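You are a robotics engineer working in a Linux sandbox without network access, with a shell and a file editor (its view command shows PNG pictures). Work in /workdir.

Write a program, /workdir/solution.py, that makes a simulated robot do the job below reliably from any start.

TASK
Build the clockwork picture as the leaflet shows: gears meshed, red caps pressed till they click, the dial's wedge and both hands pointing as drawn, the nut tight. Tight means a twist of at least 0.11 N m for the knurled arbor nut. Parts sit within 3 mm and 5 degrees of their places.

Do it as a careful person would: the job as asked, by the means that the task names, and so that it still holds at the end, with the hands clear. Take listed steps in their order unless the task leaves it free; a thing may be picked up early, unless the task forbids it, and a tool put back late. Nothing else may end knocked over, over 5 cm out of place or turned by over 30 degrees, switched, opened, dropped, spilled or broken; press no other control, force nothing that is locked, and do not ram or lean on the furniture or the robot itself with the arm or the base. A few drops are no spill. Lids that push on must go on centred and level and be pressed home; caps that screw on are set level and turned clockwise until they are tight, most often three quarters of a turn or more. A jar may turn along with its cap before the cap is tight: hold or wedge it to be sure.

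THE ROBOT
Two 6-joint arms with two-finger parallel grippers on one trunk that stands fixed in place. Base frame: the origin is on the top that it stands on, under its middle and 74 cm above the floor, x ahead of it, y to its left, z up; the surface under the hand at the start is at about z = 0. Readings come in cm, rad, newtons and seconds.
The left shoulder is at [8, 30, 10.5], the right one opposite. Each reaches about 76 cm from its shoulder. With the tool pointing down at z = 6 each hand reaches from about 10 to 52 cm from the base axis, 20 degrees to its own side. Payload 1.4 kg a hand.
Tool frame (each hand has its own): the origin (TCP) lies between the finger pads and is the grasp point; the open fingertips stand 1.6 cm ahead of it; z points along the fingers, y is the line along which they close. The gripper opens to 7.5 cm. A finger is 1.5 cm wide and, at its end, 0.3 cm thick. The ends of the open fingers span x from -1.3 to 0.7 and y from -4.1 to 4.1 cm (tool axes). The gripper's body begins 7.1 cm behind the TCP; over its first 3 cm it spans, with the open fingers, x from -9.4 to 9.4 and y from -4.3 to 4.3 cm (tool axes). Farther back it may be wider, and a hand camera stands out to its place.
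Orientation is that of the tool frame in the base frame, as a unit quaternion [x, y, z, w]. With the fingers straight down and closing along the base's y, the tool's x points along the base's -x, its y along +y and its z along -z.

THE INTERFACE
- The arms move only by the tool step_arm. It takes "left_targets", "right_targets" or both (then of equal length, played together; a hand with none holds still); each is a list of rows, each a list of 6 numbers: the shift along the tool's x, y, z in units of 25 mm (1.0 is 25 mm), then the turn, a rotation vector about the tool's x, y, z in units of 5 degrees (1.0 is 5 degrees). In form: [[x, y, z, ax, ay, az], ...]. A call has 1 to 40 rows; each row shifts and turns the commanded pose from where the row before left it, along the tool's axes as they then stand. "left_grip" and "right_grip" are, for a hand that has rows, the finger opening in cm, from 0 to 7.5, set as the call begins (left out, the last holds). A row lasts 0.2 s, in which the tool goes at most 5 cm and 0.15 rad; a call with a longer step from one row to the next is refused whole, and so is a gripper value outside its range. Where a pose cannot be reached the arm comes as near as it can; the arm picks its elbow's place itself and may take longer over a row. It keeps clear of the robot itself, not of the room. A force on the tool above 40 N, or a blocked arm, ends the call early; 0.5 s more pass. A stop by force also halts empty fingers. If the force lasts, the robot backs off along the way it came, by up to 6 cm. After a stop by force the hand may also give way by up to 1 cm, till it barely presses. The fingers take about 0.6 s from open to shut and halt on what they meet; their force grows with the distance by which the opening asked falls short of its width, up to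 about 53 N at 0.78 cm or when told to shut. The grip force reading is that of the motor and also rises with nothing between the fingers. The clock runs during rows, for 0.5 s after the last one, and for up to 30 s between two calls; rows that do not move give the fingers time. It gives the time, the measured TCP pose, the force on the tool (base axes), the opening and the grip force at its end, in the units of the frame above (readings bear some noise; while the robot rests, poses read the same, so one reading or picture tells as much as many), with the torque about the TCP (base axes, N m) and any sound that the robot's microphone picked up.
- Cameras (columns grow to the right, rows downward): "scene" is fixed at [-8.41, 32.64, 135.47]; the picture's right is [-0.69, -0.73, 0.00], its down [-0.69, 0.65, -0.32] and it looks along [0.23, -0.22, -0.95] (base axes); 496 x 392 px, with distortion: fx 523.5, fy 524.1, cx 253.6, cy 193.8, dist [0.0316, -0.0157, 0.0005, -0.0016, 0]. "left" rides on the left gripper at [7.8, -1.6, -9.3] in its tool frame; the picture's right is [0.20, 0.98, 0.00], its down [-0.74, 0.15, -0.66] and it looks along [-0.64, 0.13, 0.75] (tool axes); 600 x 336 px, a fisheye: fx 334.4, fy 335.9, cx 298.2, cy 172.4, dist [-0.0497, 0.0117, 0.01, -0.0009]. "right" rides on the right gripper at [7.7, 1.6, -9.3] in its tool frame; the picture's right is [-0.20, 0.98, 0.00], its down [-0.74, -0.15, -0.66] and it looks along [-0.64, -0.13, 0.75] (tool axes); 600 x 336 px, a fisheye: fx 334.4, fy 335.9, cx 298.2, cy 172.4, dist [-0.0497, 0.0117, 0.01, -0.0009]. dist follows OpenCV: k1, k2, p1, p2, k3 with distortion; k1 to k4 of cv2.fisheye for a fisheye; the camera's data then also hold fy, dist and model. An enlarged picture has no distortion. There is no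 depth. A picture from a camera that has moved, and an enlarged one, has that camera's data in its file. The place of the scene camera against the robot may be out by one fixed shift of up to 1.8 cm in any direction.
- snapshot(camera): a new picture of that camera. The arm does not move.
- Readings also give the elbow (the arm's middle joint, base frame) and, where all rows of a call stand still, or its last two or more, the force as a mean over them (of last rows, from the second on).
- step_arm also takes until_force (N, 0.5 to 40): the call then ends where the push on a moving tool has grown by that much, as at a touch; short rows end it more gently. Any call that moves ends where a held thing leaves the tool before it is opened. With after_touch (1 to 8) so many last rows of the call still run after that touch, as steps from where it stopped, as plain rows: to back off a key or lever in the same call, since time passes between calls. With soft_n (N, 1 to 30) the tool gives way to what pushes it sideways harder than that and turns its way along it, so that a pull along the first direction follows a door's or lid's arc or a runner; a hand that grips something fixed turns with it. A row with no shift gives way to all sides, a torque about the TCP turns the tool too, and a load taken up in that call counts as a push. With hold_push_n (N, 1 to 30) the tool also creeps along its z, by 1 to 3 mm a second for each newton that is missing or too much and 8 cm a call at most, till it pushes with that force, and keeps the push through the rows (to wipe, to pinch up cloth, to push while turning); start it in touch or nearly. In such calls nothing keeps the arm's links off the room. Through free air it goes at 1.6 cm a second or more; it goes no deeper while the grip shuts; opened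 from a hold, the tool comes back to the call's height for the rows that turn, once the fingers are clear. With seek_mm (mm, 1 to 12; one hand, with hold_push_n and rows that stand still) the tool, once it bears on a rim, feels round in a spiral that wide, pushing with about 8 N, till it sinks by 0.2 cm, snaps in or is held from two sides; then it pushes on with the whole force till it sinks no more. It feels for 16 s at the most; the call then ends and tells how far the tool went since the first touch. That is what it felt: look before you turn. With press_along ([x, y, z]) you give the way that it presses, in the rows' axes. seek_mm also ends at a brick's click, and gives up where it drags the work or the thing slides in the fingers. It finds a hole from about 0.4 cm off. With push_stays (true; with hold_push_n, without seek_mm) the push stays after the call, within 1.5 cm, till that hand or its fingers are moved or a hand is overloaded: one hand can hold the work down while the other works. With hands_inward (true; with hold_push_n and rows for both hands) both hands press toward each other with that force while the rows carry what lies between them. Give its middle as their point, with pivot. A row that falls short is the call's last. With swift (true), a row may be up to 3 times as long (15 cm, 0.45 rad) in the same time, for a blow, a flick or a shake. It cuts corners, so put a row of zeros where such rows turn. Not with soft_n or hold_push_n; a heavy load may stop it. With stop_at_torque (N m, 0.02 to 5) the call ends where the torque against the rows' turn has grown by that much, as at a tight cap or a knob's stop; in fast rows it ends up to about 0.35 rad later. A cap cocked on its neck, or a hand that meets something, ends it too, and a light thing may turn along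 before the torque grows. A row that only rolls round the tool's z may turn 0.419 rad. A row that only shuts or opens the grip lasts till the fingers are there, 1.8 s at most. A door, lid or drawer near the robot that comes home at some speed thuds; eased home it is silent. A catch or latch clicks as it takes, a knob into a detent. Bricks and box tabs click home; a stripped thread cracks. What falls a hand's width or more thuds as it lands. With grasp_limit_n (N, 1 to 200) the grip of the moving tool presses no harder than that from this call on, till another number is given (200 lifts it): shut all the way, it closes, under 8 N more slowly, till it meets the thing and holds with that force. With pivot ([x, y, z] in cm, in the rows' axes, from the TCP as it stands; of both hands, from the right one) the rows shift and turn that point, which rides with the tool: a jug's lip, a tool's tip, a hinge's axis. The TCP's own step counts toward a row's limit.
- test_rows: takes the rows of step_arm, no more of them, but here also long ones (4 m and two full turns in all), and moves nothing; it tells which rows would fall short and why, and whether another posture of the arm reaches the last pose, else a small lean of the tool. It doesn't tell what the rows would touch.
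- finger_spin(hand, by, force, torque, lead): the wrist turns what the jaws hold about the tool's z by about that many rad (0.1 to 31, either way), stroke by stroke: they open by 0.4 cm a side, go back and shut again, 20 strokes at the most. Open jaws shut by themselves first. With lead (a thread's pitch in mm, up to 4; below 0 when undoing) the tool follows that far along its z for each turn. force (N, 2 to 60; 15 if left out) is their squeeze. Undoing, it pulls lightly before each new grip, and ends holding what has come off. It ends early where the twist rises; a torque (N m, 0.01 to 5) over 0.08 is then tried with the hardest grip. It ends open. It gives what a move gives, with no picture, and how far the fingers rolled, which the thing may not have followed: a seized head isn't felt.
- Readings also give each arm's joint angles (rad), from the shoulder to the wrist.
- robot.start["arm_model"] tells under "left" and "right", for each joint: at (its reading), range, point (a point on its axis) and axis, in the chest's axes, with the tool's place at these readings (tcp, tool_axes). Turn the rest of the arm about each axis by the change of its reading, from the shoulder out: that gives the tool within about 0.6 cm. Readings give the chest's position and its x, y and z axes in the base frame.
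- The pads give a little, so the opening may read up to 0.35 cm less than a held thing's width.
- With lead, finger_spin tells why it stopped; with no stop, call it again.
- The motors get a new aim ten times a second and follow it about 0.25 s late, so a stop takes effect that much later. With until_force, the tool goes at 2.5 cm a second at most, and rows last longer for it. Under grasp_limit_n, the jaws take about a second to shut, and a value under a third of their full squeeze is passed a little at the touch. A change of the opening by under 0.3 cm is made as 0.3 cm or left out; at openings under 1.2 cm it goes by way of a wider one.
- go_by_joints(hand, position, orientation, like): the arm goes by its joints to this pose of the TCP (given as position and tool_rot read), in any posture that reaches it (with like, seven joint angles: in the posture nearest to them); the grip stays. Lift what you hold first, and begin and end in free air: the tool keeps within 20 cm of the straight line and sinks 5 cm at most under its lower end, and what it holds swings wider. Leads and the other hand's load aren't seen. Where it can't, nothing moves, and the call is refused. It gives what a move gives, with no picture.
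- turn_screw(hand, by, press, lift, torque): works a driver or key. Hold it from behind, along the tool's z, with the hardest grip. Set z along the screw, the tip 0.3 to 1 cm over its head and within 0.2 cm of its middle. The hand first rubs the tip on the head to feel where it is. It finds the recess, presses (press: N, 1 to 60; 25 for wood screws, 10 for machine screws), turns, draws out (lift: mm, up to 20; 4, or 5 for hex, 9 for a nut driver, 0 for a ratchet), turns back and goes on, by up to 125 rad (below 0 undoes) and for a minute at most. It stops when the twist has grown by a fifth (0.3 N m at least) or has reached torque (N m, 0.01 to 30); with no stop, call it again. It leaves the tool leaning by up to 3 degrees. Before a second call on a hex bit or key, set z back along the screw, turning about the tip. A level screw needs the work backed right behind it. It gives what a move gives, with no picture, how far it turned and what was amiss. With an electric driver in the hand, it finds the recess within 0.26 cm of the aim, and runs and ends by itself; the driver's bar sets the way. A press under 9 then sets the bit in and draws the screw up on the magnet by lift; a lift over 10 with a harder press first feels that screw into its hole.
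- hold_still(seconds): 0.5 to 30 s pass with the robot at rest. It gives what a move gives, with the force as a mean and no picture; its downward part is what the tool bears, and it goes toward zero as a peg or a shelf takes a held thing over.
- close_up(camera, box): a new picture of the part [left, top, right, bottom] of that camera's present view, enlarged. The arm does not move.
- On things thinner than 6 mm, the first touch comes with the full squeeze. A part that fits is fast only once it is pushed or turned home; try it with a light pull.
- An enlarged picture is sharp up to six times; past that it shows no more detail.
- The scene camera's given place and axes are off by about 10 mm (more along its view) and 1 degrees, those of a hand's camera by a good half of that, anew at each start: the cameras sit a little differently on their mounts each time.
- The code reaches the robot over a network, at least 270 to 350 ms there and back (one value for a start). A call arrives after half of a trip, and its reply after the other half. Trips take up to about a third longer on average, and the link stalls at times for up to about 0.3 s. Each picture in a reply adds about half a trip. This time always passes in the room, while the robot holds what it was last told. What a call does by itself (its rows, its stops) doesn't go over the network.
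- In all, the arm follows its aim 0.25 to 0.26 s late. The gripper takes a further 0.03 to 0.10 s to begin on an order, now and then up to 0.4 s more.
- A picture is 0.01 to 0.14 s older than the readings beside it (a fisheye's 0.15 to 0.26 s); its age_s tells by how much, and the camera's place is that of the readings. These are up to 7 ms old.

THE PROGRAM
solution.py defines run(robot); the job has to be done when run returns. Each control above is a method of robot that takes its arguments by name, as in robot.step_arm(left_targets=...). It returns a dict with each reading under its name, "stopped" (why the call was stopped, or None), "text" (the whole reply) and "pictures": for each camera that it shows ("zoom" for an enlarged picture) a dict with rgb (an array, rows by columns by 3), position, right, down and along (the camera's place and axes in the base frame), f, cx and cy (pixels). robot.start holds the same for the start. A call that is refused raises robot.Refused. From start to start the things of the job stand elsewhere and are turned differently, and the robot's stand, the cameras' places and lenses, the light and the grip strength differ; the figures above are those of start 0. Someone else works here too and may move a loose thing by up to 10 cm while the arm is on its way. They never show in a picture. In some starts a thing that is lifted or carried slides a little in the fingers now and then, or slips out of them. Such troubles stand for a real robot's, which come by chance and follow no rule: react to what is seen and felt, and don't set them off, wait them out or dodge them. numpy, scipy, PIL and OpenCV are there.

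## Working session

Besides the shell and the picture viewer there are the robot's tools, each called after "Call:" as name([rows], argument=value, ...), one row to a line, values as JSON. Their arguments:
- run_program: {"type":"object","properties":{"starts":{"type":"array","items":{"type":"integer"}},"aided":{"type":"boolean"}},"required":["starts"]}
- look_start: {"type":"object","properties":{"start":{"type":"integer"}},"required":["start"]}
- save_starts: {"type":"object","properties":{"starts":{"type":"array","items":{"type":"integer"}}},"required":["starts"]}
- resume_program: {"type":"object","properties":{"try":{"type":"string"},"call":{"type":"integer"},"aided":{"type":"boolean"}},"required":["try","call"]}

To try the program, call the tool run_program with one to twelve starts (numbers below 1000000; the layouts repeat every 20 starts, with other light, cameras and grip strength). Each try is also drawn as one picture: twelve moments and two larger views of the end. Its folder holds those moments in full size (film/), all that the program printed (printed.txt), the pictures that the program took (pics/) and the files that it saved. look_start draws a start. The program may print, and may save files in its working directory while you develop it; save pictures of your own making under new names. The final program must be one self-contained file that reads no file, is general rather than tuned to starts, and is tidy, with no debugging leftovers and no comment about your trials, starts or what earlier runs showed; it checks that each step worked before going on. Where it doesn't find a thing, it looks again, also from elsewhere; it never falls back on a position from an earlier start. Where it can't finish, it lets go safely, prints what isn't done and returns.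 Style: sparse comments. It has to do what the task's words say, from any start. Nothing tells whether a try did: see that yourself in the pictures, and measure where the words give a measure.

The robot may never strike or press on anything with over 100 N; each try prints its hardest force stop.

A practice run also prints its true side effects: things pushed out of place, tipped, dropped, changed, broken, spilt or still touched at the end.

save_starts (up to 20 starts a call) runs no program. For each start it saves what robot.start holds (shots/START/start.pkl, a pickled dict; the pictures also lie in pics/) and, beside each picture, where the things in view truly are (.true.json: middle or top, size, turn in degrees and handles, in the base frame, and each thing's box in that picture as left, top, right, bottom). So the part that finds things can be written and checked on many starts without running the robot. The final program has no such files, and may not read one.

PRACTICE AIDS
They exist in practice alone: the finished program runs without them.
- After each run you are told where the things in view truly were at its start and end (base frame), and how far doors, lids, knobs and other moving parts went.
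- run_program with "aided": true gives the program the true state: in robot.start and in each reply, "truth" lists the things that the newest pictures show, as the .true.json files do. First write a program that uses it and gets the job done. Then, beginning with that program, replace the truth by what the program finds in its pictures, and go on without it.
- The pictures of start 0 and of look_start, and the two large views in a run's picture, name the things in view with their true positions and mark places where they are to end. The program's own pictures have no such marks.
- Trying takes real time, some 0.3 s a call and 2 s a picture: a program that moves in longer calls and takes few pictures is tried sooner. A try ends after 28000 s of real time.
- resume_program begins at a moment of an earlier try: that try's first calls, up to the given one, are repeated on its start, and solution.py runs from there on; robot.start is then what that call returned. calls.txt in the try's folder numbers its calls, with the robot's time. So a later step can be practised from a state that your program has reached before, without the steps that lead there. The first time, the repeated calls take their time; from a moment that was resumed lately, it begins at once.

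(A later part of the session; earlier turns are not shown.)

```bash
cd /workdir && cat src/plan.py src/bench.py
```

```text
from bench import *

NO_WAY = 1000.0


class Planner:
    """Rates tool poses by reach and by room, and picks grasps and places from many candidates."""

    def __init__(self, bench):
        self.bench, self.failed = bench, []

    def posts(self, but):
        """Everything to keep clear of, as upright cylinders: x, y, radius, top."""
        bench, out = self.bench, [(0, 0, 6, 60)]
        for x, y, _ in (arm.chain.base for arm in bench.arms):
            out += [(x, y, 7, 15), (x, y - 7, 4.2, 2), (x, y + 7, 4.2, 2)]
        for part in bench.everything():
            kind, top = part.kind, part.middle[2] + part.kind.height / 2
            if kind.pointed and not kind.large:
                out += [(*apply(part.pose, [0, y, 0])[:2], 0.5, apply(part.pose, [0, y, 0.2])[2])
                        for y in (1.4, kind.radius - 0.4)]
            if part is not but:
                out.append((*part.middle[:2], kind.width / 2, top))
                if kind.large:
                    out.append((*part.middle[:2], kind.radius, part.pose[2, 3] + 0.6))
        out += [(*apply(bench.slate, [*at, 0])[:2], 0.4, SLATE_TOP + top)
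                for at, top in [(at, PIN_TOP) for at in AXLES.values()] + [(ARBOR, ARBOR_TOP)]
                if but is None or norm(apply(bench.slate, [*at, 0])[:2] - but.middle[:2]) > 0.6]
        parts = np.array(out)
        cloth = np.array([at for at, room in bench.floor.items() if room < 0 and at[0] % 2 + at[1] % 2 == 0] + [(0, 0)])
        cloth = cloth[(norm(cloth[:, None] - parts[:, :2], axis=2) > parts[:, 2] + 2).all(1)]
        depth = (norm(cloth[:, None] - cloth, axis=2) < 3).sum(1)
        return np.vstack([parts, np.c_[cloth, np.ones(len(cloth)), 0.6 * depth][depth > 4]])

    def rate(self, arm, T, opening, lift, but=None):
        """The cost of having the tool at each of the poses T and lift cm behind them."""
        slack = np.minimum(arm.slack(T), arm.slack(T @ frame(p=(0, 0, -lift))))
        base = arm.chain.base[:2]
        camera, out = norm((T @ arm.mount)[:, :2, 3] - base, axis=1), T[:, :2, 3] - base
        reach = norm(out, axis=1)
        trunk = norm(base + out * np.clip(-(out @ base) / reach ** 2, 0, 1)[:, None], axis=1)
        cost = 12 * ramp(-slack, -0.2, 0) ** 2 + 8 * np.maximum(0, 11.5 - camera)
        cost += 10 * np.maximum(0, 13.5 - trunk) + 0.3 * np.maximum(0, reach - 35)
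        cost[(slack < 0.025) | (camera < 8) | (reach < 10.5)] = NO_WAY
        live = np.flatnonzero(cost < NO_WAY)
        y = opening / 2
        fingers = [(x, s * (y + out), z) for z, back, thick in ((TIP, -0.57, 0.3), (0.3, -1.4, 0.55), (-1, -2.2, 0.8))
                   for x in (0.55, 0, back) for s in (-1, 1) for out in (0, thick)]
        body = [(x, s * 4.3, z) for x in (-9.4, -4, 3, 9.4) for s in (-1, 0, 1) for z in (-7.1, -10.5)]
        body += [(x, s * (y + 3.3), -7) for x in (-7, 0.5) for s in (-1, 1)] + [(-4.2, s * (y + 1), -4) for s in (-1, 1)]
        X = np.einsum("nij,kj->nki", T[live, :3, :3], np.array(fingers + body)) + T[live, None, :3, 3]
        wanted = np.r_[np.full(len(fingers), 0.35), np.full(len(body), 1.5)]
        room = np.where(self.bench.on_slate(X, 0.3), X[..., 2] - SLATE_TOP, 9)
        room[:, :len(fingers)] += 0.2
        room[:, len(fingers):] = np.minimum(room, X[..., 2] - 0.6)[:, len(fingers):]
        for x0, y0, radius, top in self.posts(but):
            if len(live) and norm(T[live, :2, 3] - [x0, y0], axis=1).min() < radius + 16:
                room = np.minimum(room, np.maximum(np.hypot(X[..., 0] - x0, X[..., 1] - y0) - radius,
                                                   X[..., 2] - top + 0.2))
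        back = np.maximum(self.bench.back, T[live, 0, 3]) + 3
        behind = (X[..., 0] - back[:, None] - 0.33 * X[..., 2]).max(1, initial=0)
        beside = (self.bench.wall + 2 - X[..., 1]).max(1, initial=0)
        cost[live] += 40 * np.maximum(1 - room / wanted, 0).max(1) + 3 * (behind + beside)
        return cost

    def grasps(self, part):
        """Ways to take a part, as tool poses in its frame, with their costs."""
        kind, up = part.kind, part.pose[2, :3]
        poses, costs = [], []
        for turn in np.arange(0, 360, 30 if kind is NUT else 10) * DEG:
            for lean in np.arange(-180, 180, 10) * DEG if kind is CAP else np.arange(-30, 31, 10) * DEG:
                R = rot_z(turn) @ rot([0, lean, 0]) @ DOWN
                slope, steep = abs(R[:, 1] @ up), -R[:, 2] @ up
                if steep < np.cos(42 * DEG) or part.tilt > 45 * DEG and slope > 0.13:
                    continue
                if part.tilt > 45 * DEG:
                    middle = np.array([0, 0, 0.6])
                    depth = (height_over_ground(kind, up, middle) - 0.25 - 0.57 * abs(R[:, 0] @ up)) / steep
                elif abs(lean) < 31 * DEG:
                    sink = 0 if kind.large else max(0, 1.1 * slope - 0.1)
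                    middle, depth = np.array([0, 0, kind.tip + sink + 0.57 * abs(np.sin(lean)) + 0.3 * np.cos(lean)]), 0.3
                else:
                    continue
                poses.append(frame(R, middle + (min(depth, 0.6) - TIP) * R[:, 2]))
                blade = (4 * (1 - R[1, 0]) + 6 * R[1, 1] ** 2) * (kind in (HOUR, MINUTE))
                costs.append(abs(lean) / DEG + (10 if kind.large else 60) * slope + 8 * np.arccos(min(steep, 1)) + blade)
        return np.array(poses), np.array(costs)

    def seatings(self, arm, kind, seats, hold):
        """The cost of each grasp in hold at each of the seats."""
        T = (self.bench.slate @ seats[None] @ hold[:, None]).reshape(-1, 4, 4)
        target = Part(kind, self.bench.slate @ seats[0])
        lift = (ARBOR_TOP if norm(seats[0, :2, 3] - ARBOR) < 1 else PIN_TOP) + 0.5 - seats[0, 2, 3]
        roll = wrap(np.arctan2(-T[:, 0, 1], T[:, 1, 1]) - heading(target.middle - arm.chain.base))
        cost = self.rate(arm, T, kind.width + 0.8, lift, target) + 2 * np.abs(roll)
        return cost.reshape(len(hold), len(seats))

    def choose(self, part, seats, ready=None):
        """The arm and the grasp for a part, and whether they can take it straight to its seat."""
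        poses, base = self.grasps(part)
        lean = np.arccos(np.clip(-poses[:, 2, 2], -1, 1))
        straight = np.flatnonzero(lean < (1 if part.kind is NUT else 11) * DEG)
        options = []
        for arm in self.bench.arms:
            if norm(part.middle - arm.chain.base) > 58:
                continue
            T = part.pose @ poses
            roll = wrap(np.arctan2(-T[:, 0, 1], T[:, 1, 1]) - heading(part.middle - arm.chain.base))
            cost = base + self.rate(arm, T, opening_for(part.kind), 1.8, part) + np.abs(roll)
            for tried in self.failed:
                if norm(tried[:3, 3] - part.middle) < 4:
                    cost += 30 * np.exp(-(norm(rotvec(T[:, :3, :3] @ tried[:3, :3].T), axis=1) / 0.4) ** 2)
            if ready:
                cost += 5 * norm(rotvec(T[:, :3, :3] @ arm.tool[:3, :3].T), axis=1) if arm is ready else 8
            options.append((cost.min() + 60, arm, poses[cost.argmin()], False))
            usable = straight[cost[straight] < NO_WAY]
            if len(usable):
                usable = usable[np.argsort(cost[usable])[:60 if part.kind.pointed else 5]]
                total = cost[usable] + self.seatings(arm, part.kind, seats, poses[usable]).min(1)
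                options.append((total.min(), arm, poses[usable[total.argmin()]], True))
        cost, arm, hold, direct = min(options, key=lambda o: o[0], default=(NO_WAY, None, None, False))
        log("choose", part.kind.name, [(round(o[0]), o[1].side[0], o[3]) for o in options])
        if cost >= NO_WAY:
            self.bench.loose.remove(part)
            raise Setback(f"the {part.kind.name} is out of reach")
        return arm, hold, direct

    def stroke(self, nut):
        """The arm that can roll farthest round the nut, and the headings at which that roll begins and ends."""
        options, rolls = [], np.arange(120, -121, -5) * DEG
        for arm in self.bench.arms:
            yaws = heading(nut.middle - arm.chain.base) + rolls
            T = np.array([frame(rot_z(yaw) @ DOWN, nut.pose[:3, 3] + UP * (NUT.tip + TIP)) for yaw in yaws])
            cost = self.rate(arm, T, opening_for(NUT), 0.5, nut)
            for i, j in itertools.combinations(range(len(rolls)), 2):
                options.append(((cost[i:j + 1].max() + 10) / (j - i), arm, yaws[i], yaws[j]))
        cost, arm, first, last = min(options, key=lambda o: o[0])
        log("stroke", cost, arm.side, first / DEG, last / DEG)
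        if cost > 15:
            raise Setback("no hand can roll round the nut")
        return arm, first, last

    def halfway(self, arm, part, seats):
        """A tool pose that sets the held part down where, and as, it is better to take."""
        bench, kind = self.bench, part.kind
        seat = bench.slate @ seats[0]
        finisher = min(bench.arms, key=lambda a: norm(seat[:3, 3] - a.chain.base))
        need = (kind.radius if kind.large or kind.pointed else 1.2) + 0.8
        spots = np.array([(*at, 0.0) for at, room in bench.floor.items() if room > need]).reshape(-1, 3)
        posts = self.posts(None)
        clear = (norm(spots[:, None, :2] - posts[:, :2], axis=2) - posts[:, 2]).min(1, initial=9)
        keep = (clear > need + 0.5) & (bench.on_slate(spots, -need) | ~bench.on_slate(spots, need + 1.5))
        spots, clear = spots[keep], clear[keep]
        spots[bench.on_slate(spots), 2] = SLATE_TOP
        mine, theirs = (norm((spots - a.chain.base)[:, :2], axis=1) for a in (arm, finisher))
        slant = angle(part.in_hand[:3, 2], -UP)
        penalty = 0.7 * np.maximum(0, 9 - clear) + 0.05 * norm(spots - part.middle, axis=1)
        penalty += np.maximum(0, bench.wall + 22 - spots[:, 1])
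        if slant > 35 * DEG:
            penalty += 1.5 * np.abs(mine - 23)
            leans = [rot([0, a, 0]) for a in np.arange(-40, 41, 5) * DEG]
        else:
            penalty += 2 * (np.maximum(0, np.maximum(mine, theirs) - 34) + np.maximum(0, 20 - np.minimum(mine, theirs)))
            leans = [turn_onto(part.in_hand[:3, 2], -UP)]
        chosen = []
        for k in np.argsort(penalty):
            if len(chosen) < 10 and all(norm(spots[k] - spots[other]) > 3.5 for other in chosen):
                chosen.append(k)
        poses, next_poses, costs = [], [], []
        for k, lean, roll in itertools.product(chosen, leans, np.arange(-110, 111, 10) * DEG):
            level = rot_z(heading(spots[k] - arm.chain.base) + roll) @ DOWN
            rest = level @ lean @ part.in_hand[:3, :3]
            tilt, again = angle(rest[:, 2], UP) / DEG, level
            if tilt < 33:
                cost = 0.3 * tilt + 3 * kind.pointed * abs(wrap(heading(rest[:, 0]) - heading(seat[:3, 0])))
            elif abs(tilt - 90) < 24:
                cost = 80 + 0.3 * abs(tilt - 90)
                again = level @ rot([0, -32 * DEG * np.sign(rest[:, 2] @ level[:, 0]), 0])
            elif tilt > 170:
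                cost = 200
            else:
                continue
            origin = spots[k] + UP * height_over_ground(kind, rest[2], np.zeros(3))
            poses.append(frame(rest, origin) @ inv(part.in_hand))
            next_poses.append(frame(again, spots[k] + UP * 0.8 - again[:, 2] * 1.2))
            costs.append(cost + penalty[k] + 0.5 * abs(roll))
        if poses:
            costs = costs + self.rate(arm, np.array(poses), kind.width + 1, 2.0)
            if slant > 35 * DEG:
                costs += np.minimum(self.rate(arm, np.array(next_poses), kind.width + 1.2, 4.0), 100)
            log("halfway", slant / DEG, len(spots), costs.min(), arm.chain.polar(poses[costs.argmin()]))
            if costs.min() < NO_WAY:
                return poses[costs.argmin()]
        raise Setback(f"there is no free place for the {kind.name}")


def height_over_ground(kind, up, point):
    """How high a point of a part is over the part's lowest point, with up given in the part's frame."""
    rims = [(0.8, 0), (0.8, 1.1), (0.5, 1.32), (0, 1.4)] if kind is CAP else [(kind.width / 2, 0)]
    return point @ up - min(z * up[2] - r * np.hypot(*up[:2]) for r, z in rims)


def opening_for(kind):
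    return min(7.5, kind.width + (1.7 if kind.large else 1.2))
from search import *

GOOD = 0.55
CARRY_HEIGHT, EMPTY_HEIGHT = 8.6, 10.5
WALL_DISTANCE = 64.0
AHEAD = np.array([29.0, 0.0, 0.0])
SLATE_BOX = [110, 10, 490, 250]


class Part:
    def __init__(self, kind, pose):
        self.kind, self.pose = kind, pose
        self.in_hand = None

    @property
    def middle(self):
        return apply(self.pose, [0, 0, self.kind.height / 2])

    @property
    def tilt(self):
        return angle(self.pose[:3, 2], UP)


class Bench:
    """What is known of the table: the slate, the loose parts, the fitted parts and the free places."""

    def __init__(self, robot):
        self.left, self.right = self.arms = Arm(robot, "left"), Arm(robot, "right")
        self.slate = None
        self.loose, self.fitted, self.floor = [], [], {}
        self.doubt = np.diag([(1.3 * DEG) ** 2] * 12 + [0.0] * 3)

    def learn(self, arm, seen):
        """Takes in the slate as a camera sees it; a sighting far from all before means that it was moved."""
        self.doubt += np.diag([(0.05 * DEG) ** 2] * 12 + [1e-3, 1e-3, 1e-6])
        if self.slate is None or not self.update(arm, seen, 60):
            found = arm.eye @ seen
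            self.slate = frame(rot_z(heading(found[:3, 0])), [*found[:2, 3], SLATE_TOP])
            self.doubt[12:, 12:] += np.diag([25, 25, 0.1])
            self.update(arm, seen, np.inf)

    def update(self, arm, seen, limit):
        """A Kalman step on the joints' offsets and the slate's place, unless the surprise is over the limit."""
        state = np.r_[self.left.offsets, self.right.offsets, self.slate[:2, 3], heading(self.slate[:3, 0])]
        first = 6 * self.arms.index(arm)

        def miss(x):
            sighted = frame(rot_z(x[14]), [*x[12:14], SLATE_TOP]) @ inv(arm.mount @ seen)
            modelled = arm.corrected(x[first:first + 6])
            return np.r_[sighted[:3, 3] - modelled[:3, 3], rotvec(sighted[:3, :3] @ modelled[:3, :3].T)]

        error = miss(state)
        J = np.array([miss(state + step) - error for step in 1e-4 * np.eye(15)]).T / 1e-4
        weight = np.linalg.inv(J @ self.doubt @ J.T + np.diag([0.2] * 3 + [0.5 * DEG] * 3) ** 2)
        log("surprise", error @ weight @ error)
        if error @ weight @ error > limit:
            return False
        gain = self.doubt @ J.T @ weight
        state -= gain @ error
        self.doubt -= gain @ J @ self.doubt
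        log("learn", arm.side, error[:3], error[3:] / DEG, "->", miss(state)[:3], miss(state)[3:] / DEG, state[first:first + 6] / DEG, state[12:14], state[14] / DEG)
        self.slate = frame(rot_z(state[14]), [*state[12:14], SLATE_TOP])
        for each, offsets in zip(self.arms, (state[:6], state[6:12])):
            each.offsets, each.tool = offsets, each.corrected(offsets)
        return True

    def cover(self, arm, slate):
        """What hides the slate, which is given in the camera frame."""
        poses = [(slate @ p.pose, p) for p in self.fitted] + [(inv(arm.eye) @ p.pose, p) for p in self.loose]
        return screen(arm.solids() + [(T, piece) for T, p in poses if norm(T[:3, 3]) < 35 for piece in p.kind.solids])

    def cover_of(self, arm, part, slate=None):
        """What hides a part: the gripper, and on the slate the posts and the parts above it."""
        if slate is None:
            return screen(arm.solids(False))
        T, level = inv(arm.eye) @ slate, (inv(slate) @ part.pose)[2, 3]
        above = [(T @ p.pose, piece) for p in self.fitted if p.pose[2, 3] > level + 0.4 for piece in p.kind.solids]
        return screen(arm.solids(False) + above + [(T, piece) for piece in POSTS if part.kind is not CAP])

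    def sight(self, arm, last=None):
        """The slate's pose as this arm's camera has it from where it is."""
        view = arm.picture(SLATE_BOX)
        T = inv(arm.eye) @ (self.slate if last is None else last)
        hidden = self.cover(arm, T)
        found = fit([view], SLATE, T, (5, 3, 2, 2), hidden, limit=900)
        if last is None or found.score < 0.7:
            seeds = [view.edge_map(T[2, 3]).search(SLATE, shifted(T, [0, 0, d]), 2, hidden) for d in (-0.5, 0, 0.5)]
            for seed in sorted(seeds, key=lambda f: -f.score)[:2]:
                other = fit([view], SLATE, seed.T, (9, 6, 4, 3, 2, 2), self.cover(arm, seed.T), limit=900)
                found = max(found, other, key=lambda f: f.score)
        log("sight", found.score, found.count, gap(found.T, T)[0])
        if found.score < GOOD or found.count < 40:
            found = Overview(arm).slate()
            log("sight wide", found.score, found.count)
            if found.score < 0.5 or found.count < 40:
                raise Astray(arm)
            last = None
        if last is None:
            self.learn(arm, found.T)
        return arm.eye @ found.T

    def stand_back(self, arm, height=13.0):
        way = 1 if arm is self.left else -1
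        if abs(arm.chain.polar(arm.tool)[1] - way * 0.3) > 0.1 or arm.tool[2, 3] < height - 1:
            arm.travel(arm.chain.pose(21, way * 0.3, height), height=EMPTY_HEIGHT)

    def make_way(self, arm):
        self.stand_back(self.right if arm is self.left else self.left)

    def find_slate(self, arm):
        """Looks at the slate from several sides, which also shows how the arm's joints are out."""
        way, sightings = 1 if arm is self.left else -1, 0
        self.make_way(arm)
        for short, azimuth, height, roll in ((14, 7, 16, 0), (9, 27, 12, -70), (11, -10, 12, 45),
                                             (16, -13, 16, 0), (16, 32, 16, 0), (16, 67, 16, 0)):
            aim = (AHEAD if self.slate is None else self.slate[:3, 3]) - arm.chain.base
            T = arm.chain.pose(np.clip(norm(aim[:2]) - short, 20, 36), heading(aim) + way * azimuth * DEG, height,
                               way * roll * DEG)
            arm.travel(arm.raised(T, height), height=EMPTY_HEIGHT, grip=0 if arm.measured else 7.5)
            if not arm.measured:
                arm.measured = arm.find_fingers()
                arm.grip(0)
            picture = Overview(arm)
            found = picture.slate()
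            log("slate", found.score, found.count)
            if arm.measured and found.score > 0.5 and found.count > 120:
                self.learn(arm, found.T)
                sightings += 1
            if sightings == 3:
                return
        if not sightings:
            raise Setback("the slate was not found")

    def on_slate(self, points, margin=0.0):
        return (np.abs(apply(inv(self.slate), points)[..., :2]) < np.array([13.5, 8.5]) + margin).all(-1)

    def everything(self):
        return self.loose + [Part(p.kind, self.slate @ p.pose) for p in self.fitted]

    def missing(self, kind):
        return sum(p.kind is kind for p in self.loose + self.fitted) < (len(AXLES) if kind is CAP else 1)

    def remember(self, kind, pose):
        part = Part(kind, pose)
        self.loose = [p for p in self.loose
                      if p.kind is not kind or kind is CAP and norm(p.middle - part.middle) > 1.5] + [part]
        return part

    def is_fitted(self, part):
        gaps = [apply(self.slate, p.middle) - part.middle for p in self.fitted if p.kind is part.kind]
        return any(norm(d) < 1.2 or norm(d) < 2 and abs(d[2]) < 0.6 for d in gaps)

    def identify(self, arm, picture, kind, spot):
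        """The part of this kind that lies near the spot, if there is one."""
        found, view = Fit(None), picture.view
        if kind.large:
            found = locate(view, kind, picture.eye, spot, 1.5, picture.hidden)
            log("wide", kind.name, spot, found.score, found.count)
            if found.score < 0.37:
                return None
            spot = Part(kind, picture.eye @ found.T).middle
        if found.score < 0.68:
            view = arm.zoom(apply(inv(picture.eye), spot), kind.radius + 1)
            found = locate(view, kind, picture.eye, spot, 0.8, picture.hidden)
        part = Part(kind, picture.eye @ found.T)
        log("scan", kind.name, spot, found.score, found.count, part.pose[:3, 3], part.tilt / DEG)
        sure = found.score > (0.68 if part.middle[0] > self.back + 4 else GOOD) and found.count > 35
        return part if sure and has_colour(arm, view, kind, found.T) and not self.is_fitted(part) else None

    def scan(self, arm, kinds, thorough, tried):
        """Takes a wide picture and looks closely at each place where one of these parts may lie."""
        picture = Overview(arm)
        self.floor.update(picture.floor())
        eye = picture.eye[:3, 3]
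        proposals = [(kind, spot) for kind in kinds for spot in picture.spots(
            kind, kind.colour, 0.25 if thorough else 0.4 if kind.large else 0.55)[:8 if kind is CAP else 4]]
        proposals += [(kind, spot) for kind in kinds if thorough or kind.large
                      for spot in picture.spots(kind, "busy", 0.35)[:6]]
        for kind, spot in proposals:
            if self.on_slate(spot, -0.5):
                spot = eye + (spot - eye) * (eye[2] - 2.5) / (eye[2] - spot[2])
            known = any(norm((p.middle - spot)[:2]) < (p.kind.radius if p.kind.large and not (
                kind is CAP and self.on_slate(spot)) else 1.3) for p in self.everything())
            distance = min(norm(spot - a.chain.base) for a in self.arms)
            if known or not (self.missing(kind) or kind is CAP) or not 11 < distance < 54 or norm(spot) < 10:
                continue
            if self.on_slate(spot) and not thorough or sum(k is kind and norm(p - spot) < 1.5 for k, p in tried) > 1:
                continue
            part = self.identify(arm, picture, kind, spot)
            if part:
                self.remember(kind, part.pose)
            elif not picture.hidden(apply(inv(picture.eye), spot + ring(kind.radius, 6) @ np.eye(2, 3))).any():
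                tried.append((kind, spot))

    @property
    def back(self):
        """The x of the slate's farthest corner, behind which the leaflet stands."""
        return apply(self.slate, box(27, 17) @ np.eye(2, 3))[:, 0].max()

    @property
    def wall(self):
        """The y beyond which the room's side wall may stand."""
        return self.slate[1, 3] - WALL_DISTANCE

    def watch(self, arm, radius, azimuth, roll):
        """Brings the camera over the table, short of the wall."""
        azimuth = max(azimuth, np.arcsin(np.clip((self.wall + 12 - arm.chain.base[1]) / radius, -1, 1)))
        arm.travel(arm.chain.pose(radius, azimuth, 14, roll), height=EMPTY_HEIGHT, grip=0)

    def survey(self, arm, kinds, roll=90, shift=0, thorough=False):
        way, tried = 1 if arm is self.left else -1, []
        self.make_way(arm)
        for azimuth in np.arange(-55, 70, 17) + shift:
            self.watch(arm, 28 if roll else 24, way * azimuth * DEG, way * roll * DEG)
            self.scan(arm, kinds, thorough, tried)
            if any(p.kind in kinds for p in self.loose) if thorough else azimuth > 0 and not any(map(self.missing, kinds)):
                return
            if arm.tool[1, 3] < self.wall + 13:
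                return

    def hunt(self, kind, near=None):
        """Finds a loose part of this kind: round the place where it was last, then all over the table."""
        def found():
            return [p for p in self.loose if p.kind is kind]

        arms = self.arms if kind in GEARS.values() else self.arms[::-1]
        if near is not None:
            arm = min(self.arms, key=lambda a: norm(near - a.chain.base))
            radius, azimuth, tried = norm((near - arm.chain.base)[:2]), heading(near - arm.chain.base), []
            self.make_way(arm)
            for side in (-1, 1, 0):
                if not found():
                    at = np.clip(radius, 20, 31) if side else np.clip(radius - 7, 16, 25)
                    self.watch(arm, at, azimuth - side * 9 / at, side * 80 * DEG)
                    self.scan(arm, [kind], True, tried)
        for roll, shift in ((90, 8), (0, -5), (-90, 30)):
            for arm in arms:
                if not found():
                    self.survey(arm, [kind], roll, shift, True)
        if not found():
            raise Lost(f"no loose {kind.name} was found")
```

```bash
cd /workdir && cat src/job.py
```

```text
from plan import *

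NO_TURN = np.diag([0, 0, 0, 1e7, 1e7, 1e7])
POINTING = {DIAL: 0, HOUR: -np.pi / 2, MINUTE: np.pi / 2}
TWIST, LEAD = 0.17, 0.08 / (2 * np.pi)


class Job:
    def __init__(self, robot):
        self.troubles = Setback, robot.Refused, ValueError, IndexError, cv2.error
        self.bench = Bench(robot)
        self.planner = Planner(self.bench)
        self.last_seen, self.threaded = {}, None

    def look_at(self, arm, part, afresh):
        """Measures a loose part again; it may have been moved."""
        bench, kind, eye = self.bench, part.kind, arm.eye
        view = arm.zoom(apply(inv(eye), part.middle), kind.radius + (1.5 if afresh else 0.6))
        hidden = bench.cover_of(arm, part, bench.slate if bench.on_slate(part.middle) else None)
        found = track(view, kind, inv(eye) @ part.pose, 1.5 if afresh else 0.5, hidden)
        if found.score < 0.7 or afresh and kind is CAP:
            found = max(found, locate(view, kind, eye, part.middle, 2 if afresh else 1, hidden, 0.7), key=lambda f: f.score)
        seen = Part(kind, eye @ found.T)
        if kind is CAP and seen.tilt < 7 * DEG:
            level = inv(eye) @ turned(seen.pose, turn_onto(seen.pose[:3, 2], UP), seen.middle)
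            seen.pose = eye @ refine(view, kind, [Fit(level)], hidden, 1, (level, NO_TURN)).T
        log("look", kind.name, found.score, found.count, seen.middle, seen.middle - part.middle, seen.tilt / DEG)
        bench.loose.remove(part)
        self.last_seen[kind] = part.middle
        sure = found.score > (GOOD if afresh else 0.45) and found.count > 35 and has_colour(arm, view, kind, found.T)
        if sure and not bench.is_fitted(seen):
            return bench.remember(kind, like(kind, seen.pose, part.pose))
        if afresh:
            bench.scan(arm, [kind], True, [])
            for other in bench.loose:
                if other.kind is kind and norm(other.middle - part.middle) < (5 if kind is CAP else 15):
                    return other
        raise Setback(f"the {kind.name} is not where it was")

    def approach(self, part, seats):
        """Brings a hand over the part; gives the hand, the part as now seen, the grasp and whether it is final."""
        arm, hold, direct = self.planner.choose(part, seats)
        for _ in range(5):
            self.bench.make_way(arm)
            over = part.pose @ hold @ frame(p=(0, 0, -4.0))
            arm.travel(arm.raised(over, over[2, 3]), height=EMPTY_HEIGHT, grip=opening_for(part.kind))
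            before, part = part, self.look_at(arm, part, True)
            other, hold, direct = self.planner.choose(part, seats, arm)
            if other is arm and gap(arm.tool, part.pose @ hold)[1] < 35 * DEG and norm(part.middle - before.middle) < 2:
                return arm, part, hold, direct
            arm = other
        raise Setback(f"no grasp on the {part.kind.name} was settled")

    def pick(self, arm, part, hold):
        kind = part.kind
        self.planner.failed.append(part.pose @ hold)
        near = part.pose @ hold @ frame(p=(0, 0, -1.7))
        arm.move(near @ frame(p=(0, 0, -0.8)), near, stride=1.5)
        before, part = part, self.look_at(arm, part, False)
        if norm(part.middle - before.middle) > 0.8 or angle(part.pose[:3, 2], before.pose[:3, 2]) > 12 * DEG:
            raise Setback(f"the {kind.name} has moved")
        grasp = part.pose @ hold
        if not arm.move(grasp @ frame(p=(0, 0, -1.2)), grasp, stride=0.4, until_force=7):
            arm.move(arm.tool @ frame(p=(0, 0, -0.15)))
        miss = apply(inv(grasp), arm.tool[:3, 3])
        log("grasp miss", miss, gap(grasp, arm.tool)[1] / DEG)
        if miss[2] < (-0.95 if kind is CAP else -0.45):
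            raise Setback(f"the fingers do not get round the {kind.name}")
        if abs(miss[0]) > 0.15:
            arm.move(arm.tool @ frame(p=(-miss[0], 0, 0)))
        part.in_hand = centred(inv(arm.tool) @ part.pose)
        arm.grip(0)
        self.bench.loose.remove(part)
        arm.load = part
        self.lift(arm, -1.8 * arm.tool[:3, 2])
        self.check_load(arm)
        self.planner.failed.pop()

    def lift(self, arm, way):
        """Lifts the held part, unless it proves fast on the slate."""
        start, on_slate = arm.tool, self.bench.on_slate(arm.tool[:3, 3])
        self.check_grip(arm)
        for length in (0.6, norm(way)) if on_slate else (norm(way),):
            arm.move(shifted(start, length * unit(way)), stride=0.8)
            self.check_grip(arm)
            if on_slate and arm.force[2] < -7:
                arm.move(start, stride=0.4)
                part = self.let_go(arm)
                if part.kind is CAP:
                    self.bench.fitted.append(Part(CAP, inv(self.bench.slate) @ part.pose))
                elif part.kind is NUT:
                    self.threaded = inv(self.bench.slate) @ part.pose
                raise Setback(f"the {part.kind.name} is fast")

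    def check_grip(self, arm):
        part = arm.load
        part.pose = arm.tool @ part.in_hand
        self.last_seen[part.kind] = part.middle
        if arm.opening < min(part.kind.width, 1.6) - 0.9:
            arm.load = None
            raise Setback(f"the {part.kind.name} left the fingers")

    def find_load(self, arm, slate=None):
        """Measures how the part sits in the fingers; False if it cannot be made out."""
        self.check_grip(arm)
        part, hidden = arm.load, self.bench.cover_of(arm, arm.load, slate)
        kind, T = part.kind, inv(arm.mount) @ part.in_hand
        view = arm.zoom(apply(T, [0, 0, kind.height / 2]), kind.radius + 0.4)
        found = track(view, kind, T, 0.6, hidden)
        if found.score < 0.65:
            edges, pinch = view.edge_map(T[2, 3]), apply(T, [0, 0, kind.tip + 0.4])
            seeds = [edges.search(kind.shape, turned(shifted(T, d * unit(T[:3, 3])), rot(a * DEG * arm.mount[1, :3]), pinch)
                                  @ frame(rot_z(b * DEG)), 1, hidden)
                     for a in range(-32, 33, 8) for b in (-8, 0, 8) for d in (-0.5, 0, 0.5)]
            found = max(found, refine(view, kind, seeds, hidden, 5), key=lambda f: f.score)
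        if kind is CAP and angle(found.T[:3, 2], T[:3, 2]) < 4 * DEG:
            log("free", found.score, (arm.mount @ found.T)[:3, 3], (arm.mount @ found.T)[:2, 2] / DEG)
            middle = apply(found.T, [0, 0, 0.5])
            steady = turned(found.T, turn_onto(found.T[:3, 2], T[:3, 2]), middle)
            found.T = refine(view, kind, [Fit(steady)], hidden, 1, (steady, NO_TURN)).T
        now = like(kind, arm.mount @ found.T, part.in_hand)
        log("load", kind.name, found.score, found.count, now[:3, 3], "d", (now - part.in_hand)[:3, 3], rotvec(now[:3, :3] @ part.in_hand[:3, :3].T) / DEG, "axis", now[:2, 2] / DEG)
        if found.score > 0.42:
            part.in_hand, part.pose = now, arm.tool @ now
        return found.score > 0.42

    def check_load(self, arm, slate=None):
        if not self.find_load(arm, slate):
            raise Setback(f"the {arm.load.kind.name} is not made out in the fingers")

    def carry(self, arm, *stops):
        for _ in range(3):
            arrived = arm.travel(*stops, height=CARRY_HEIGHT)
            self.check_grip(arm)
            if arrived:
                return
        raise Setback("the arm is blocked")

    def let_go(self, arm):
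        part = arm.load
        part.pose, arm.load = arm.tool @ part.in_hand, None
        arm.grip(min(7.5, part.kind.width + 1.0))
        self.withdraw(arm)
        return part

    def withdraw(self, arm):
        away = shifted(arm.tool, UP * 2.5)
        arm.move(shifted(arm.tool, UP * 1.2), arm.raised(away, away[2, 3]), stride=1.0)

    def put_down(self, arm, depth):
        """Lowers the held part by up to depth, till it touches, and leaves it there."""
        arm.move(shifted(arm.tool, -UP * depth), stride=0.2, until_force=8)
        self.check_grip(arm)
        part = self.let_go(arm)
        up = part.pose[:3, 2]
        rest = UP if part.tilt < 45 * DEG else -UP if part.tilt > 135 * DEG else unit(up * [1, 1, 0])
        self.bench.remember(part.kind, turned(part.pose, turn_onto(up, rest), part.middle))

    def set_down(self, arm, seats):
        """Sets the held part on a free place, to be taken again."""
        there = None
        for _ in range(4):
            T = self.planner.halfway(arm, arm.load, seats)
            if there is not None and norm(T[:2, 3] - there[:2, 3]) < 1.5:
                break
            there = T
            self.carry(arm, arm.raised(T, CARRY_HEIGHT))
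            self.bench.floor.update(Overview(arm).floor())
            self.find_load(arm)
        self.carry(arm, shifted(T, UP * 2.5), shifted(T, UP * 1.4))
        self.put_down(arm, 2.0)

    def regain_slate(self, arm):
        with contextlib.suppress(*self.troubles):
            arm.move(shifted(arm.tool, UP * 2), stride=0.8)
            self.bench.find_slate(arm)

    def unload(self, seats):
        """Frees the hands after a setback."""
        for arm in self.bench.arms:
            with contextlib.suppress(*self.troubles):
                if arm.load:
                    self.lift(arm, UP * np.clip(CARRY_HEIGHT - arm.tool[2, 3], 0.7, 4))
                    self.set_down(arm, seats)
            with contextlib.suppress(*self.troubles):
                if arm.load:
                    self.put_down(arm, arm.load.pose[2, 3] + 0.5)

    def off_seat(self, arm, slate, seat):
        """The held part's pose in the frame of its seat."""
        return inv(slate @ seat) @ arm.tool @ arm.load.in_hand

    def measure(self, arm, slate, seat):
        self.check_grip(arm)
        slate = self.bench.sight(arm, slate)
        self.check_load(arm, slate)
        off = self.off_seat(arm, slate, seat)
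        log("off", off[:3, 3], rotvec(off[:3, :3]) / DEG)
        return slate, off

    def over(self, arm, slate, seat, height):
        """The tool pose that holds the part this high over its seat."""
        return slate @ shifted(seat, UP * height) @ inv(arm.load.in_hand)

    def line_up(self, arm, seats, top):
        """Brings the held part over its post; gives the slate's pose and the seat that suits the arm."""
        part = arm.load
        costs = self.planner.seatings(arm, part.kind, seats, inv(part.in_hand)[None])[0]
        if costs.min() >= NO_WAY:
            raise Setback(f"the {part.kind.name} cannot be seated as it is held")
        seat, slate = seats[costs.argmin()], None
        rise = top - seat[2, 3]
        start = self.over(arm, self.bench.slate, seat, rise + 1.4)
        self.carry(arm, arm.raised(start, start[2, 3]))
        for _ in range(7):
            slate, off = self.measure(arm, slate, seat)
            aside, turn = norm(off[:2, 3]), norm(rotvec(off[:3, :3]))
            if aside < 0.15 and off[2, 3] < rise + 0.7 and turn < 1.5 * DEG:
                return slate, seat
            if aside > 1.5:
                self.carry(arm, self.over(arm, slate, seat, rise + 1.0))
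            else:
                arm.move(*(self.over(arm, slate, seat, rise + h) for h in (0.9, 0.45)), stride=0.4, until_force=12)
        raise Setback(f"the {part.kind.name} does not line up")

    def lower(self, arm, slate, seat, hop, height):
        """Lifts the held part by hop, centres it and lets it down to the height, or till it touches."""
        now = self.off_seat(arm, slate, seat)[2, 3]
        stops = [shifted(arm.tool, slate[:3, 2] * hop)] if hop else []
        stops += [self.over(arm, slate, seat, h) for h in (now + hop - 0.1, height)]
        arm.move(*stops, stride=0.25, until_force=8)

    def push(self, arm, slate, force, **options):
        down = (-slate[:3, 2] @ arm.tool[:3, :3]).tolist()
        arm.step([STILL] * 6, hold_push_n=force, press_along=down, **options)

    def slide_on(self, arm, seats, top, home):
        """Lets the held part down its post until it is less than home over its seat."""
        kind, blocks = arm.load.kind, 0
        slate, seat = self.line_up(arm, seats, top)
        aim = seat
        for attempt in range(12):
            if attempt % 4 == 3:
                self.push(arm, slate, 10, seek_mm=5)
            else:
                self.lower(arm, slate, aim, 0.45 if attempt else 0, home - 0.3)
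            slate, off = self.measure(arm, slate, seat)
            log("PECK", kind.name, attempt, off[:3, 3], arm.heard)
            aside, askew = norm(off[:2, 3]), kind.pointed and abs(heading(off[:3, 0])) > 2 * DEG
            if off[2, 3] < home and aside < 0.3 and not askew:
                return slate, seat
            if aside > 0.6 or angle(off[:3, 2], UP) > 7 * DEG:
                break
            if kind in GEARS.values() and abs(off[2, 3] - 0.6) < 0.2:
                blocks += 1
                aim = seat @ frame(rot_z(kind.period * wrap(0.4 * (blocks - 1), 1)))
        raise Setback(f"the {kind.name} does not go on")

    def snap_on(self, arm, seats, top):
        arm.heard = ""
        slate, seat = self.slide_on(arm, seats, top, 0.45)
        for force in (15, 22, 30):
            if "snap" not in arm.heard:
                self.push(arm, slate, force)
        log("SNAP", arm.heard)
        if "snap" not in arm.heard:
            raise Setback("the cap does not click")
        self.bench.fitted.append(Part(CAP, seat))
        self.let_go(arm)

    def screw_on(self, arm, seats, top):
        slate, seat = self.slide_on(arm, seats, top, 0.6)
        self.push(arm, slate, 5)
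        self.check_grip(arm)
        self.threaded = inv(slate) @ self.let_go(arm).pose
        self.tighten(seat)

    def round_nut(self, slate, yaw, height=0.0):
        """The tool pose that has the fingers on two flats of the nut, as near to the yaw as the flats allow."""
        flats = heading(self.threaded[:3, 0])
        flats += NUT.period * np.floor((yaw + 8 * DEG - heading(slate[:3, 0]) - flats) / NUT.period)
        return slate @ frame(rot_z(flats) @ DOWN, [*self.threaded[:2, 3], self.threaded[2, 3] + NUT.tip + TIP + height])

    def roll(self, arm, slate, turn):
        """Turns the gripped nut clockwise along its thread; False if the twist ends that."""
        axis, start = slate[:3, 2], arm.tool
        stops = [shifted(turned(start, rot(-a * axis), apply(slate, self.threaded[:3, 3])), -a * LEAD * axis)
                 for a in np.linspace(0, turn, int(turn / 0.43) + 2)[1:]]
        arm.move(*stops, stop_at_torque=TWIST)
        self.threaded = self.threaded @ frame(rot_z(heading(arm.tool[:3, 0]) - heading(start[:3, 0])))
        log("roll", turn, (heading(start[:3, 0]) - heading(arm.tool[:3, 0])) % (2 * np.pi), "miss", (arm.tool - stops[-1])[:3, 3], arm.force, arm.heard)
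        return "torque" not in (arm.reply["stopped"] or "")

    def tighten(self, seat):
        """Turns the nut down stroke by stroke; before each the open fingers are set round it anew."""
        bench, heights, stops, rolled = self.bench, [self.threaded[2, 3] - seat[2, 3]], 0, 0
        arm, first, last = self.planner.stroke(Part(NUT, bench.slate @ seat))
        bench.make_way(arm)
        over, wide = self.round_nut(bench.slate, first, 3), opening_for(NUT) + 0.4
        arm.travel(arm.raised(over, over[2, 3]), height=EMPTY_HEIGHT, grip=wide)
        slate = bench.sight(arm)
        arm.move(self.round_nut(slate, first, 1.5), stride=0.5, until_force=8)
        while stops < 2 and rolled < 70 and self.threaded is not None:
            slate = bench.sight(arm, slate)
            pose = self.find_on_slate(arm, slate, NUT, self.threaded)
            if pose is not None:
                heights.append(pose[2, 3] - seat[2, 3])
                self.threaded = frame(rot_z(heading(pose[:3, 0])), seat[:3, 3] + UP * np.median(heights[-3:]))
            height, grasp = np.median(heights[-3:]), self.round_nut(slate, first)
            arm.move(shifted(grasp, UP * 0.3), grasp, stride=0.3, until_force=8)
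            arm.grip(NUT.width - 0.55)
            held, turn = arm.opening > NUT.width - 0.35, (heading(-grasp[:3, 0]) - last) % (2 * np.pi)
            stops = stops + 1 if held and not self.roll(arm, slate, turn) and height < 0.2 else 0
            rolled += turn
            arm.grip(wide)
            arm.move(shifted(arm.tool, UP * 0.4), self.round_nut(slate, first, 0.5))
            if not held and pose is None or rolled > 18 and height > 0.42:
                bench.remember(NUT, slate @ self.threaded)
                self.threaded = None
        self.withdraw(arm)
        if stops < 2:
            raise Setback("the nut does not come tight")
        bench.fitted.append(Part(NUT, self.threaded))
        self.check_hands(arm, bench.sight(arm, slate))

    def check_hands(self, arm, slate):
        """Strikes out a hand that the nut has dragged round."""
        for part in [p for p in self.bench.fitted if p.kind in (HOUR, MINUTE)]:
            pose = self.find_on_slate(arm, slate, part.kind, part.pose)
            if pose is not None and abs(wrap(heading(pose[:3, 0]) - POINTING[part.kind])) > 5 * DEG:
                self.bench.fitted.remove(part)

    def find_on_slate(self, arm, slate, kind, expected):
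        """The pose, in the slate's frame, of a part that lies about as expected; None if it is not seen."""
        part = Part(kind, slate @ expected)
        T, hidden = inv(arm.eye) @ part.pose, self.bench.cover_of(arm, part, slate)
        view = arm.zoom(apply(T, [0, 0, kind.height / 2]), kind.radius + 0.5)
        found = track(view, kind, T, 0.6, hidden)
        if found.score < 0.65:
            found = max(found, locate(view, kind, arm.eye, part.middle, 0.8, hidden), key=lambda f: f.score)
        pose = like(kind, inv(slate) @ arm.eye @ found.T, expected)
        log("on slate", kind.name, found.score, found.count, pose[:3, 3], (inv(expected) @ pose)[:3, 3], rotvec((inv(expected) @ pose)[:3, :3]) / DEG)
        return pose if found.score > 0.45 and found.count > 30 else None

    def inspect(self, arm, kind, slate, seat):
        """Books a part that has been let go as fitted if it sits in its seat, else as loose."""
        bench = self.bench
        for look in range(3):
            if look:
                radius, azimuth = arm.chain.polar(slate @ seat)[:2]
                T = arm.chain.pose(radius, azimuth, EMPTY_HEIGHT, (60, -60)[look - 1] * DEG)
                arm.travel(arm.raised(T, EMPTY_HEIGHT), height=EMPTY_HEIGHT, grip=7.5)
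            slate = bench.sight(arm, None if look else slate)
            pose = self.find_on_slate(arm, slate, kind, seat)
            if pose is not None and is_seated(kind, inv(seat) @ pose):
                bench.fitted.append(Part(kind, pose))
                return
        if pose is not None:
            bench.remember(kind, slate @ pose)
        raise Setback(f"the {kind.name} is not home")

    def seats(self, kind, place):
        """All poses on the slate in which this part is rightly seated."""
        if kind.pointed:
            yaws = [POINTING[kind]]
        elif kind.large:
            yaw = 0
            for other in self.bench.fitted:
                line = (place - other.pose[:3, 3])[:2]
                if other.kind.large and norm(line) < kind.radius + other.kind.radius:
                    phase = (heading(line) - heading(other.pose[:3, 0])) / other.kind.period
                    yaw = heading(-line) + (phase + 0.5) * kind.period
            yaws = yaw + np.arange(0, 2 * np.pi - 0.01, kind.period)
        else:
            yaws = np.arange(0, 360, 15) * DEG
        return np.array([frame(rot_z(yaw), place) for yaw in yaws])

    def attempt(self, kind, seats):
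        """Takes a part to its seat, or to a place from which it is better to take."""
        bench, top = self.bench, ARBOR_TOP if kind.pointed or kind is NUT else PIN_TOP
        if self.threaded is not None:
            return self.tighten(seats[0])
        if not any(p.kind is kind for p in bench.loose):
            bench.hunt(kind, self.last_seen.pop(kind, None))
        goal = apply(bench.slate, seats[0, :3, 3])
        part = min((p for p in bench.loose if p.kind is kind),
                   key=lambda p: norm(p.middle - goal) + p.tilt * 10 - 40 * bench.on_slate(p.middle))
        arm, part, hold, direct = self.approach(part, seats)
        self.pick(arm, part, hold)
        if not direct:
            self.set_down(arm, seats)
        elif kind is CAP:
            self.snap_on(arm, seats, top)
        elif kind is NUT:
            self.screw_on(arm, seats, top)
        else:
            slate, seat = self.slide_on(arm, seats, top, 0.15)
            self.let_go(arm)
            self.inspect(arm, kind, slate, seat)

    def is_done(self, kind, place):
        return any(p.kind is kind and norm(p.pose[:3, 3] - place) < 1 for p in self.bench.fitted)

    def install(self, kind, place):
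        self.planner.failed.clear()
        self.last_seen.clear()
        for _ in range(14):
            if self.is_done(kind, place):
                break
            seats = self.seats(kind, place)
            try:
                self.attempt(kind, seats)
            except self.troubles as trouble:
                log("SETBACK", trouble, "" if isinstance(trouble, Setback) else __import__("traceback").format_exc())
                print(f"{kind.name}: {trouble}")
                if isinstance(trouble, Astray):
                    self.regain_slate(trouble.arm)
                self.unload(seats)
                if isinstance(trouble, Lost):
                    break
        return self.is_done(kind, place)

    def build(self):
        bench = self.bench
        for arm in bench.arms * 2:
            with contextlib.suppress(*self.troubles):
                if not arm.offsets.any():
                    bench.find_slate(arm)
        if bench.slate is None:
            return print("The slate was not found.")
        for arm in bench.arms:
            with contextlib.suppress(*self.troubles):
                bench.survey(arm, [kind for kind in KINDS if (kind in GEARS.values()) == (arm is bench.left)])
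        for kind, place in STEPS:
            log("=====", kind.name)
            if not self.install(kind, place):
                log("FAILED", kind.name)
                break

    def finish(self):
        """Takes the hands clear and tells how far the job got."""
        for arm in self.bench.arms:
            with contextlib.suppress(*self.troubles):
                if arm.load:
                    self.let_go(arm)
                self.bench.stand_back(arm)
        undone = [kind.name for kind, place in STEPS if not self.is_done(kind, place)]
        print("Not done: " + ", ".join(undone) if undone else "The clockwork picture is built.")


def is_seated(kind, off):
    askew = kind.pointed and abs(heading(off[:3, 0])) > 3.2 * DEG
    return norm(off[:2, 3]) < 0.25 and abs(off[2, 3]) < 0.2 and angle(off[:3, 2], UP) < 5 * DEG and not askew


def like(kind, T, reference):
    """The pose that looks the same as T and is turned most nearly like the reference."""
    R = T[:3, :3].T @ reference[:3, :3]
    turn = np.arctan2(R[1, 0] - R[0, 1], R[0, 0] + R[1, 1])
    return T @ frame(rot_z(kind.period * round(turn / kind.period) if kind.period else turn))


def centred(T):
    """A part's pose in the tool frame once the fingers have closed on it."""
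    axis, point = T[:3, 2], apply(T, [0, 0, 0.6])
    return shifted(turned(T, turn_onto(axis, unit(axis * [1, 0, 1])), point), [0, -point[1], 0])


def run(robot):
    job = Job(robot)
    job.build()
    job.finish()
```

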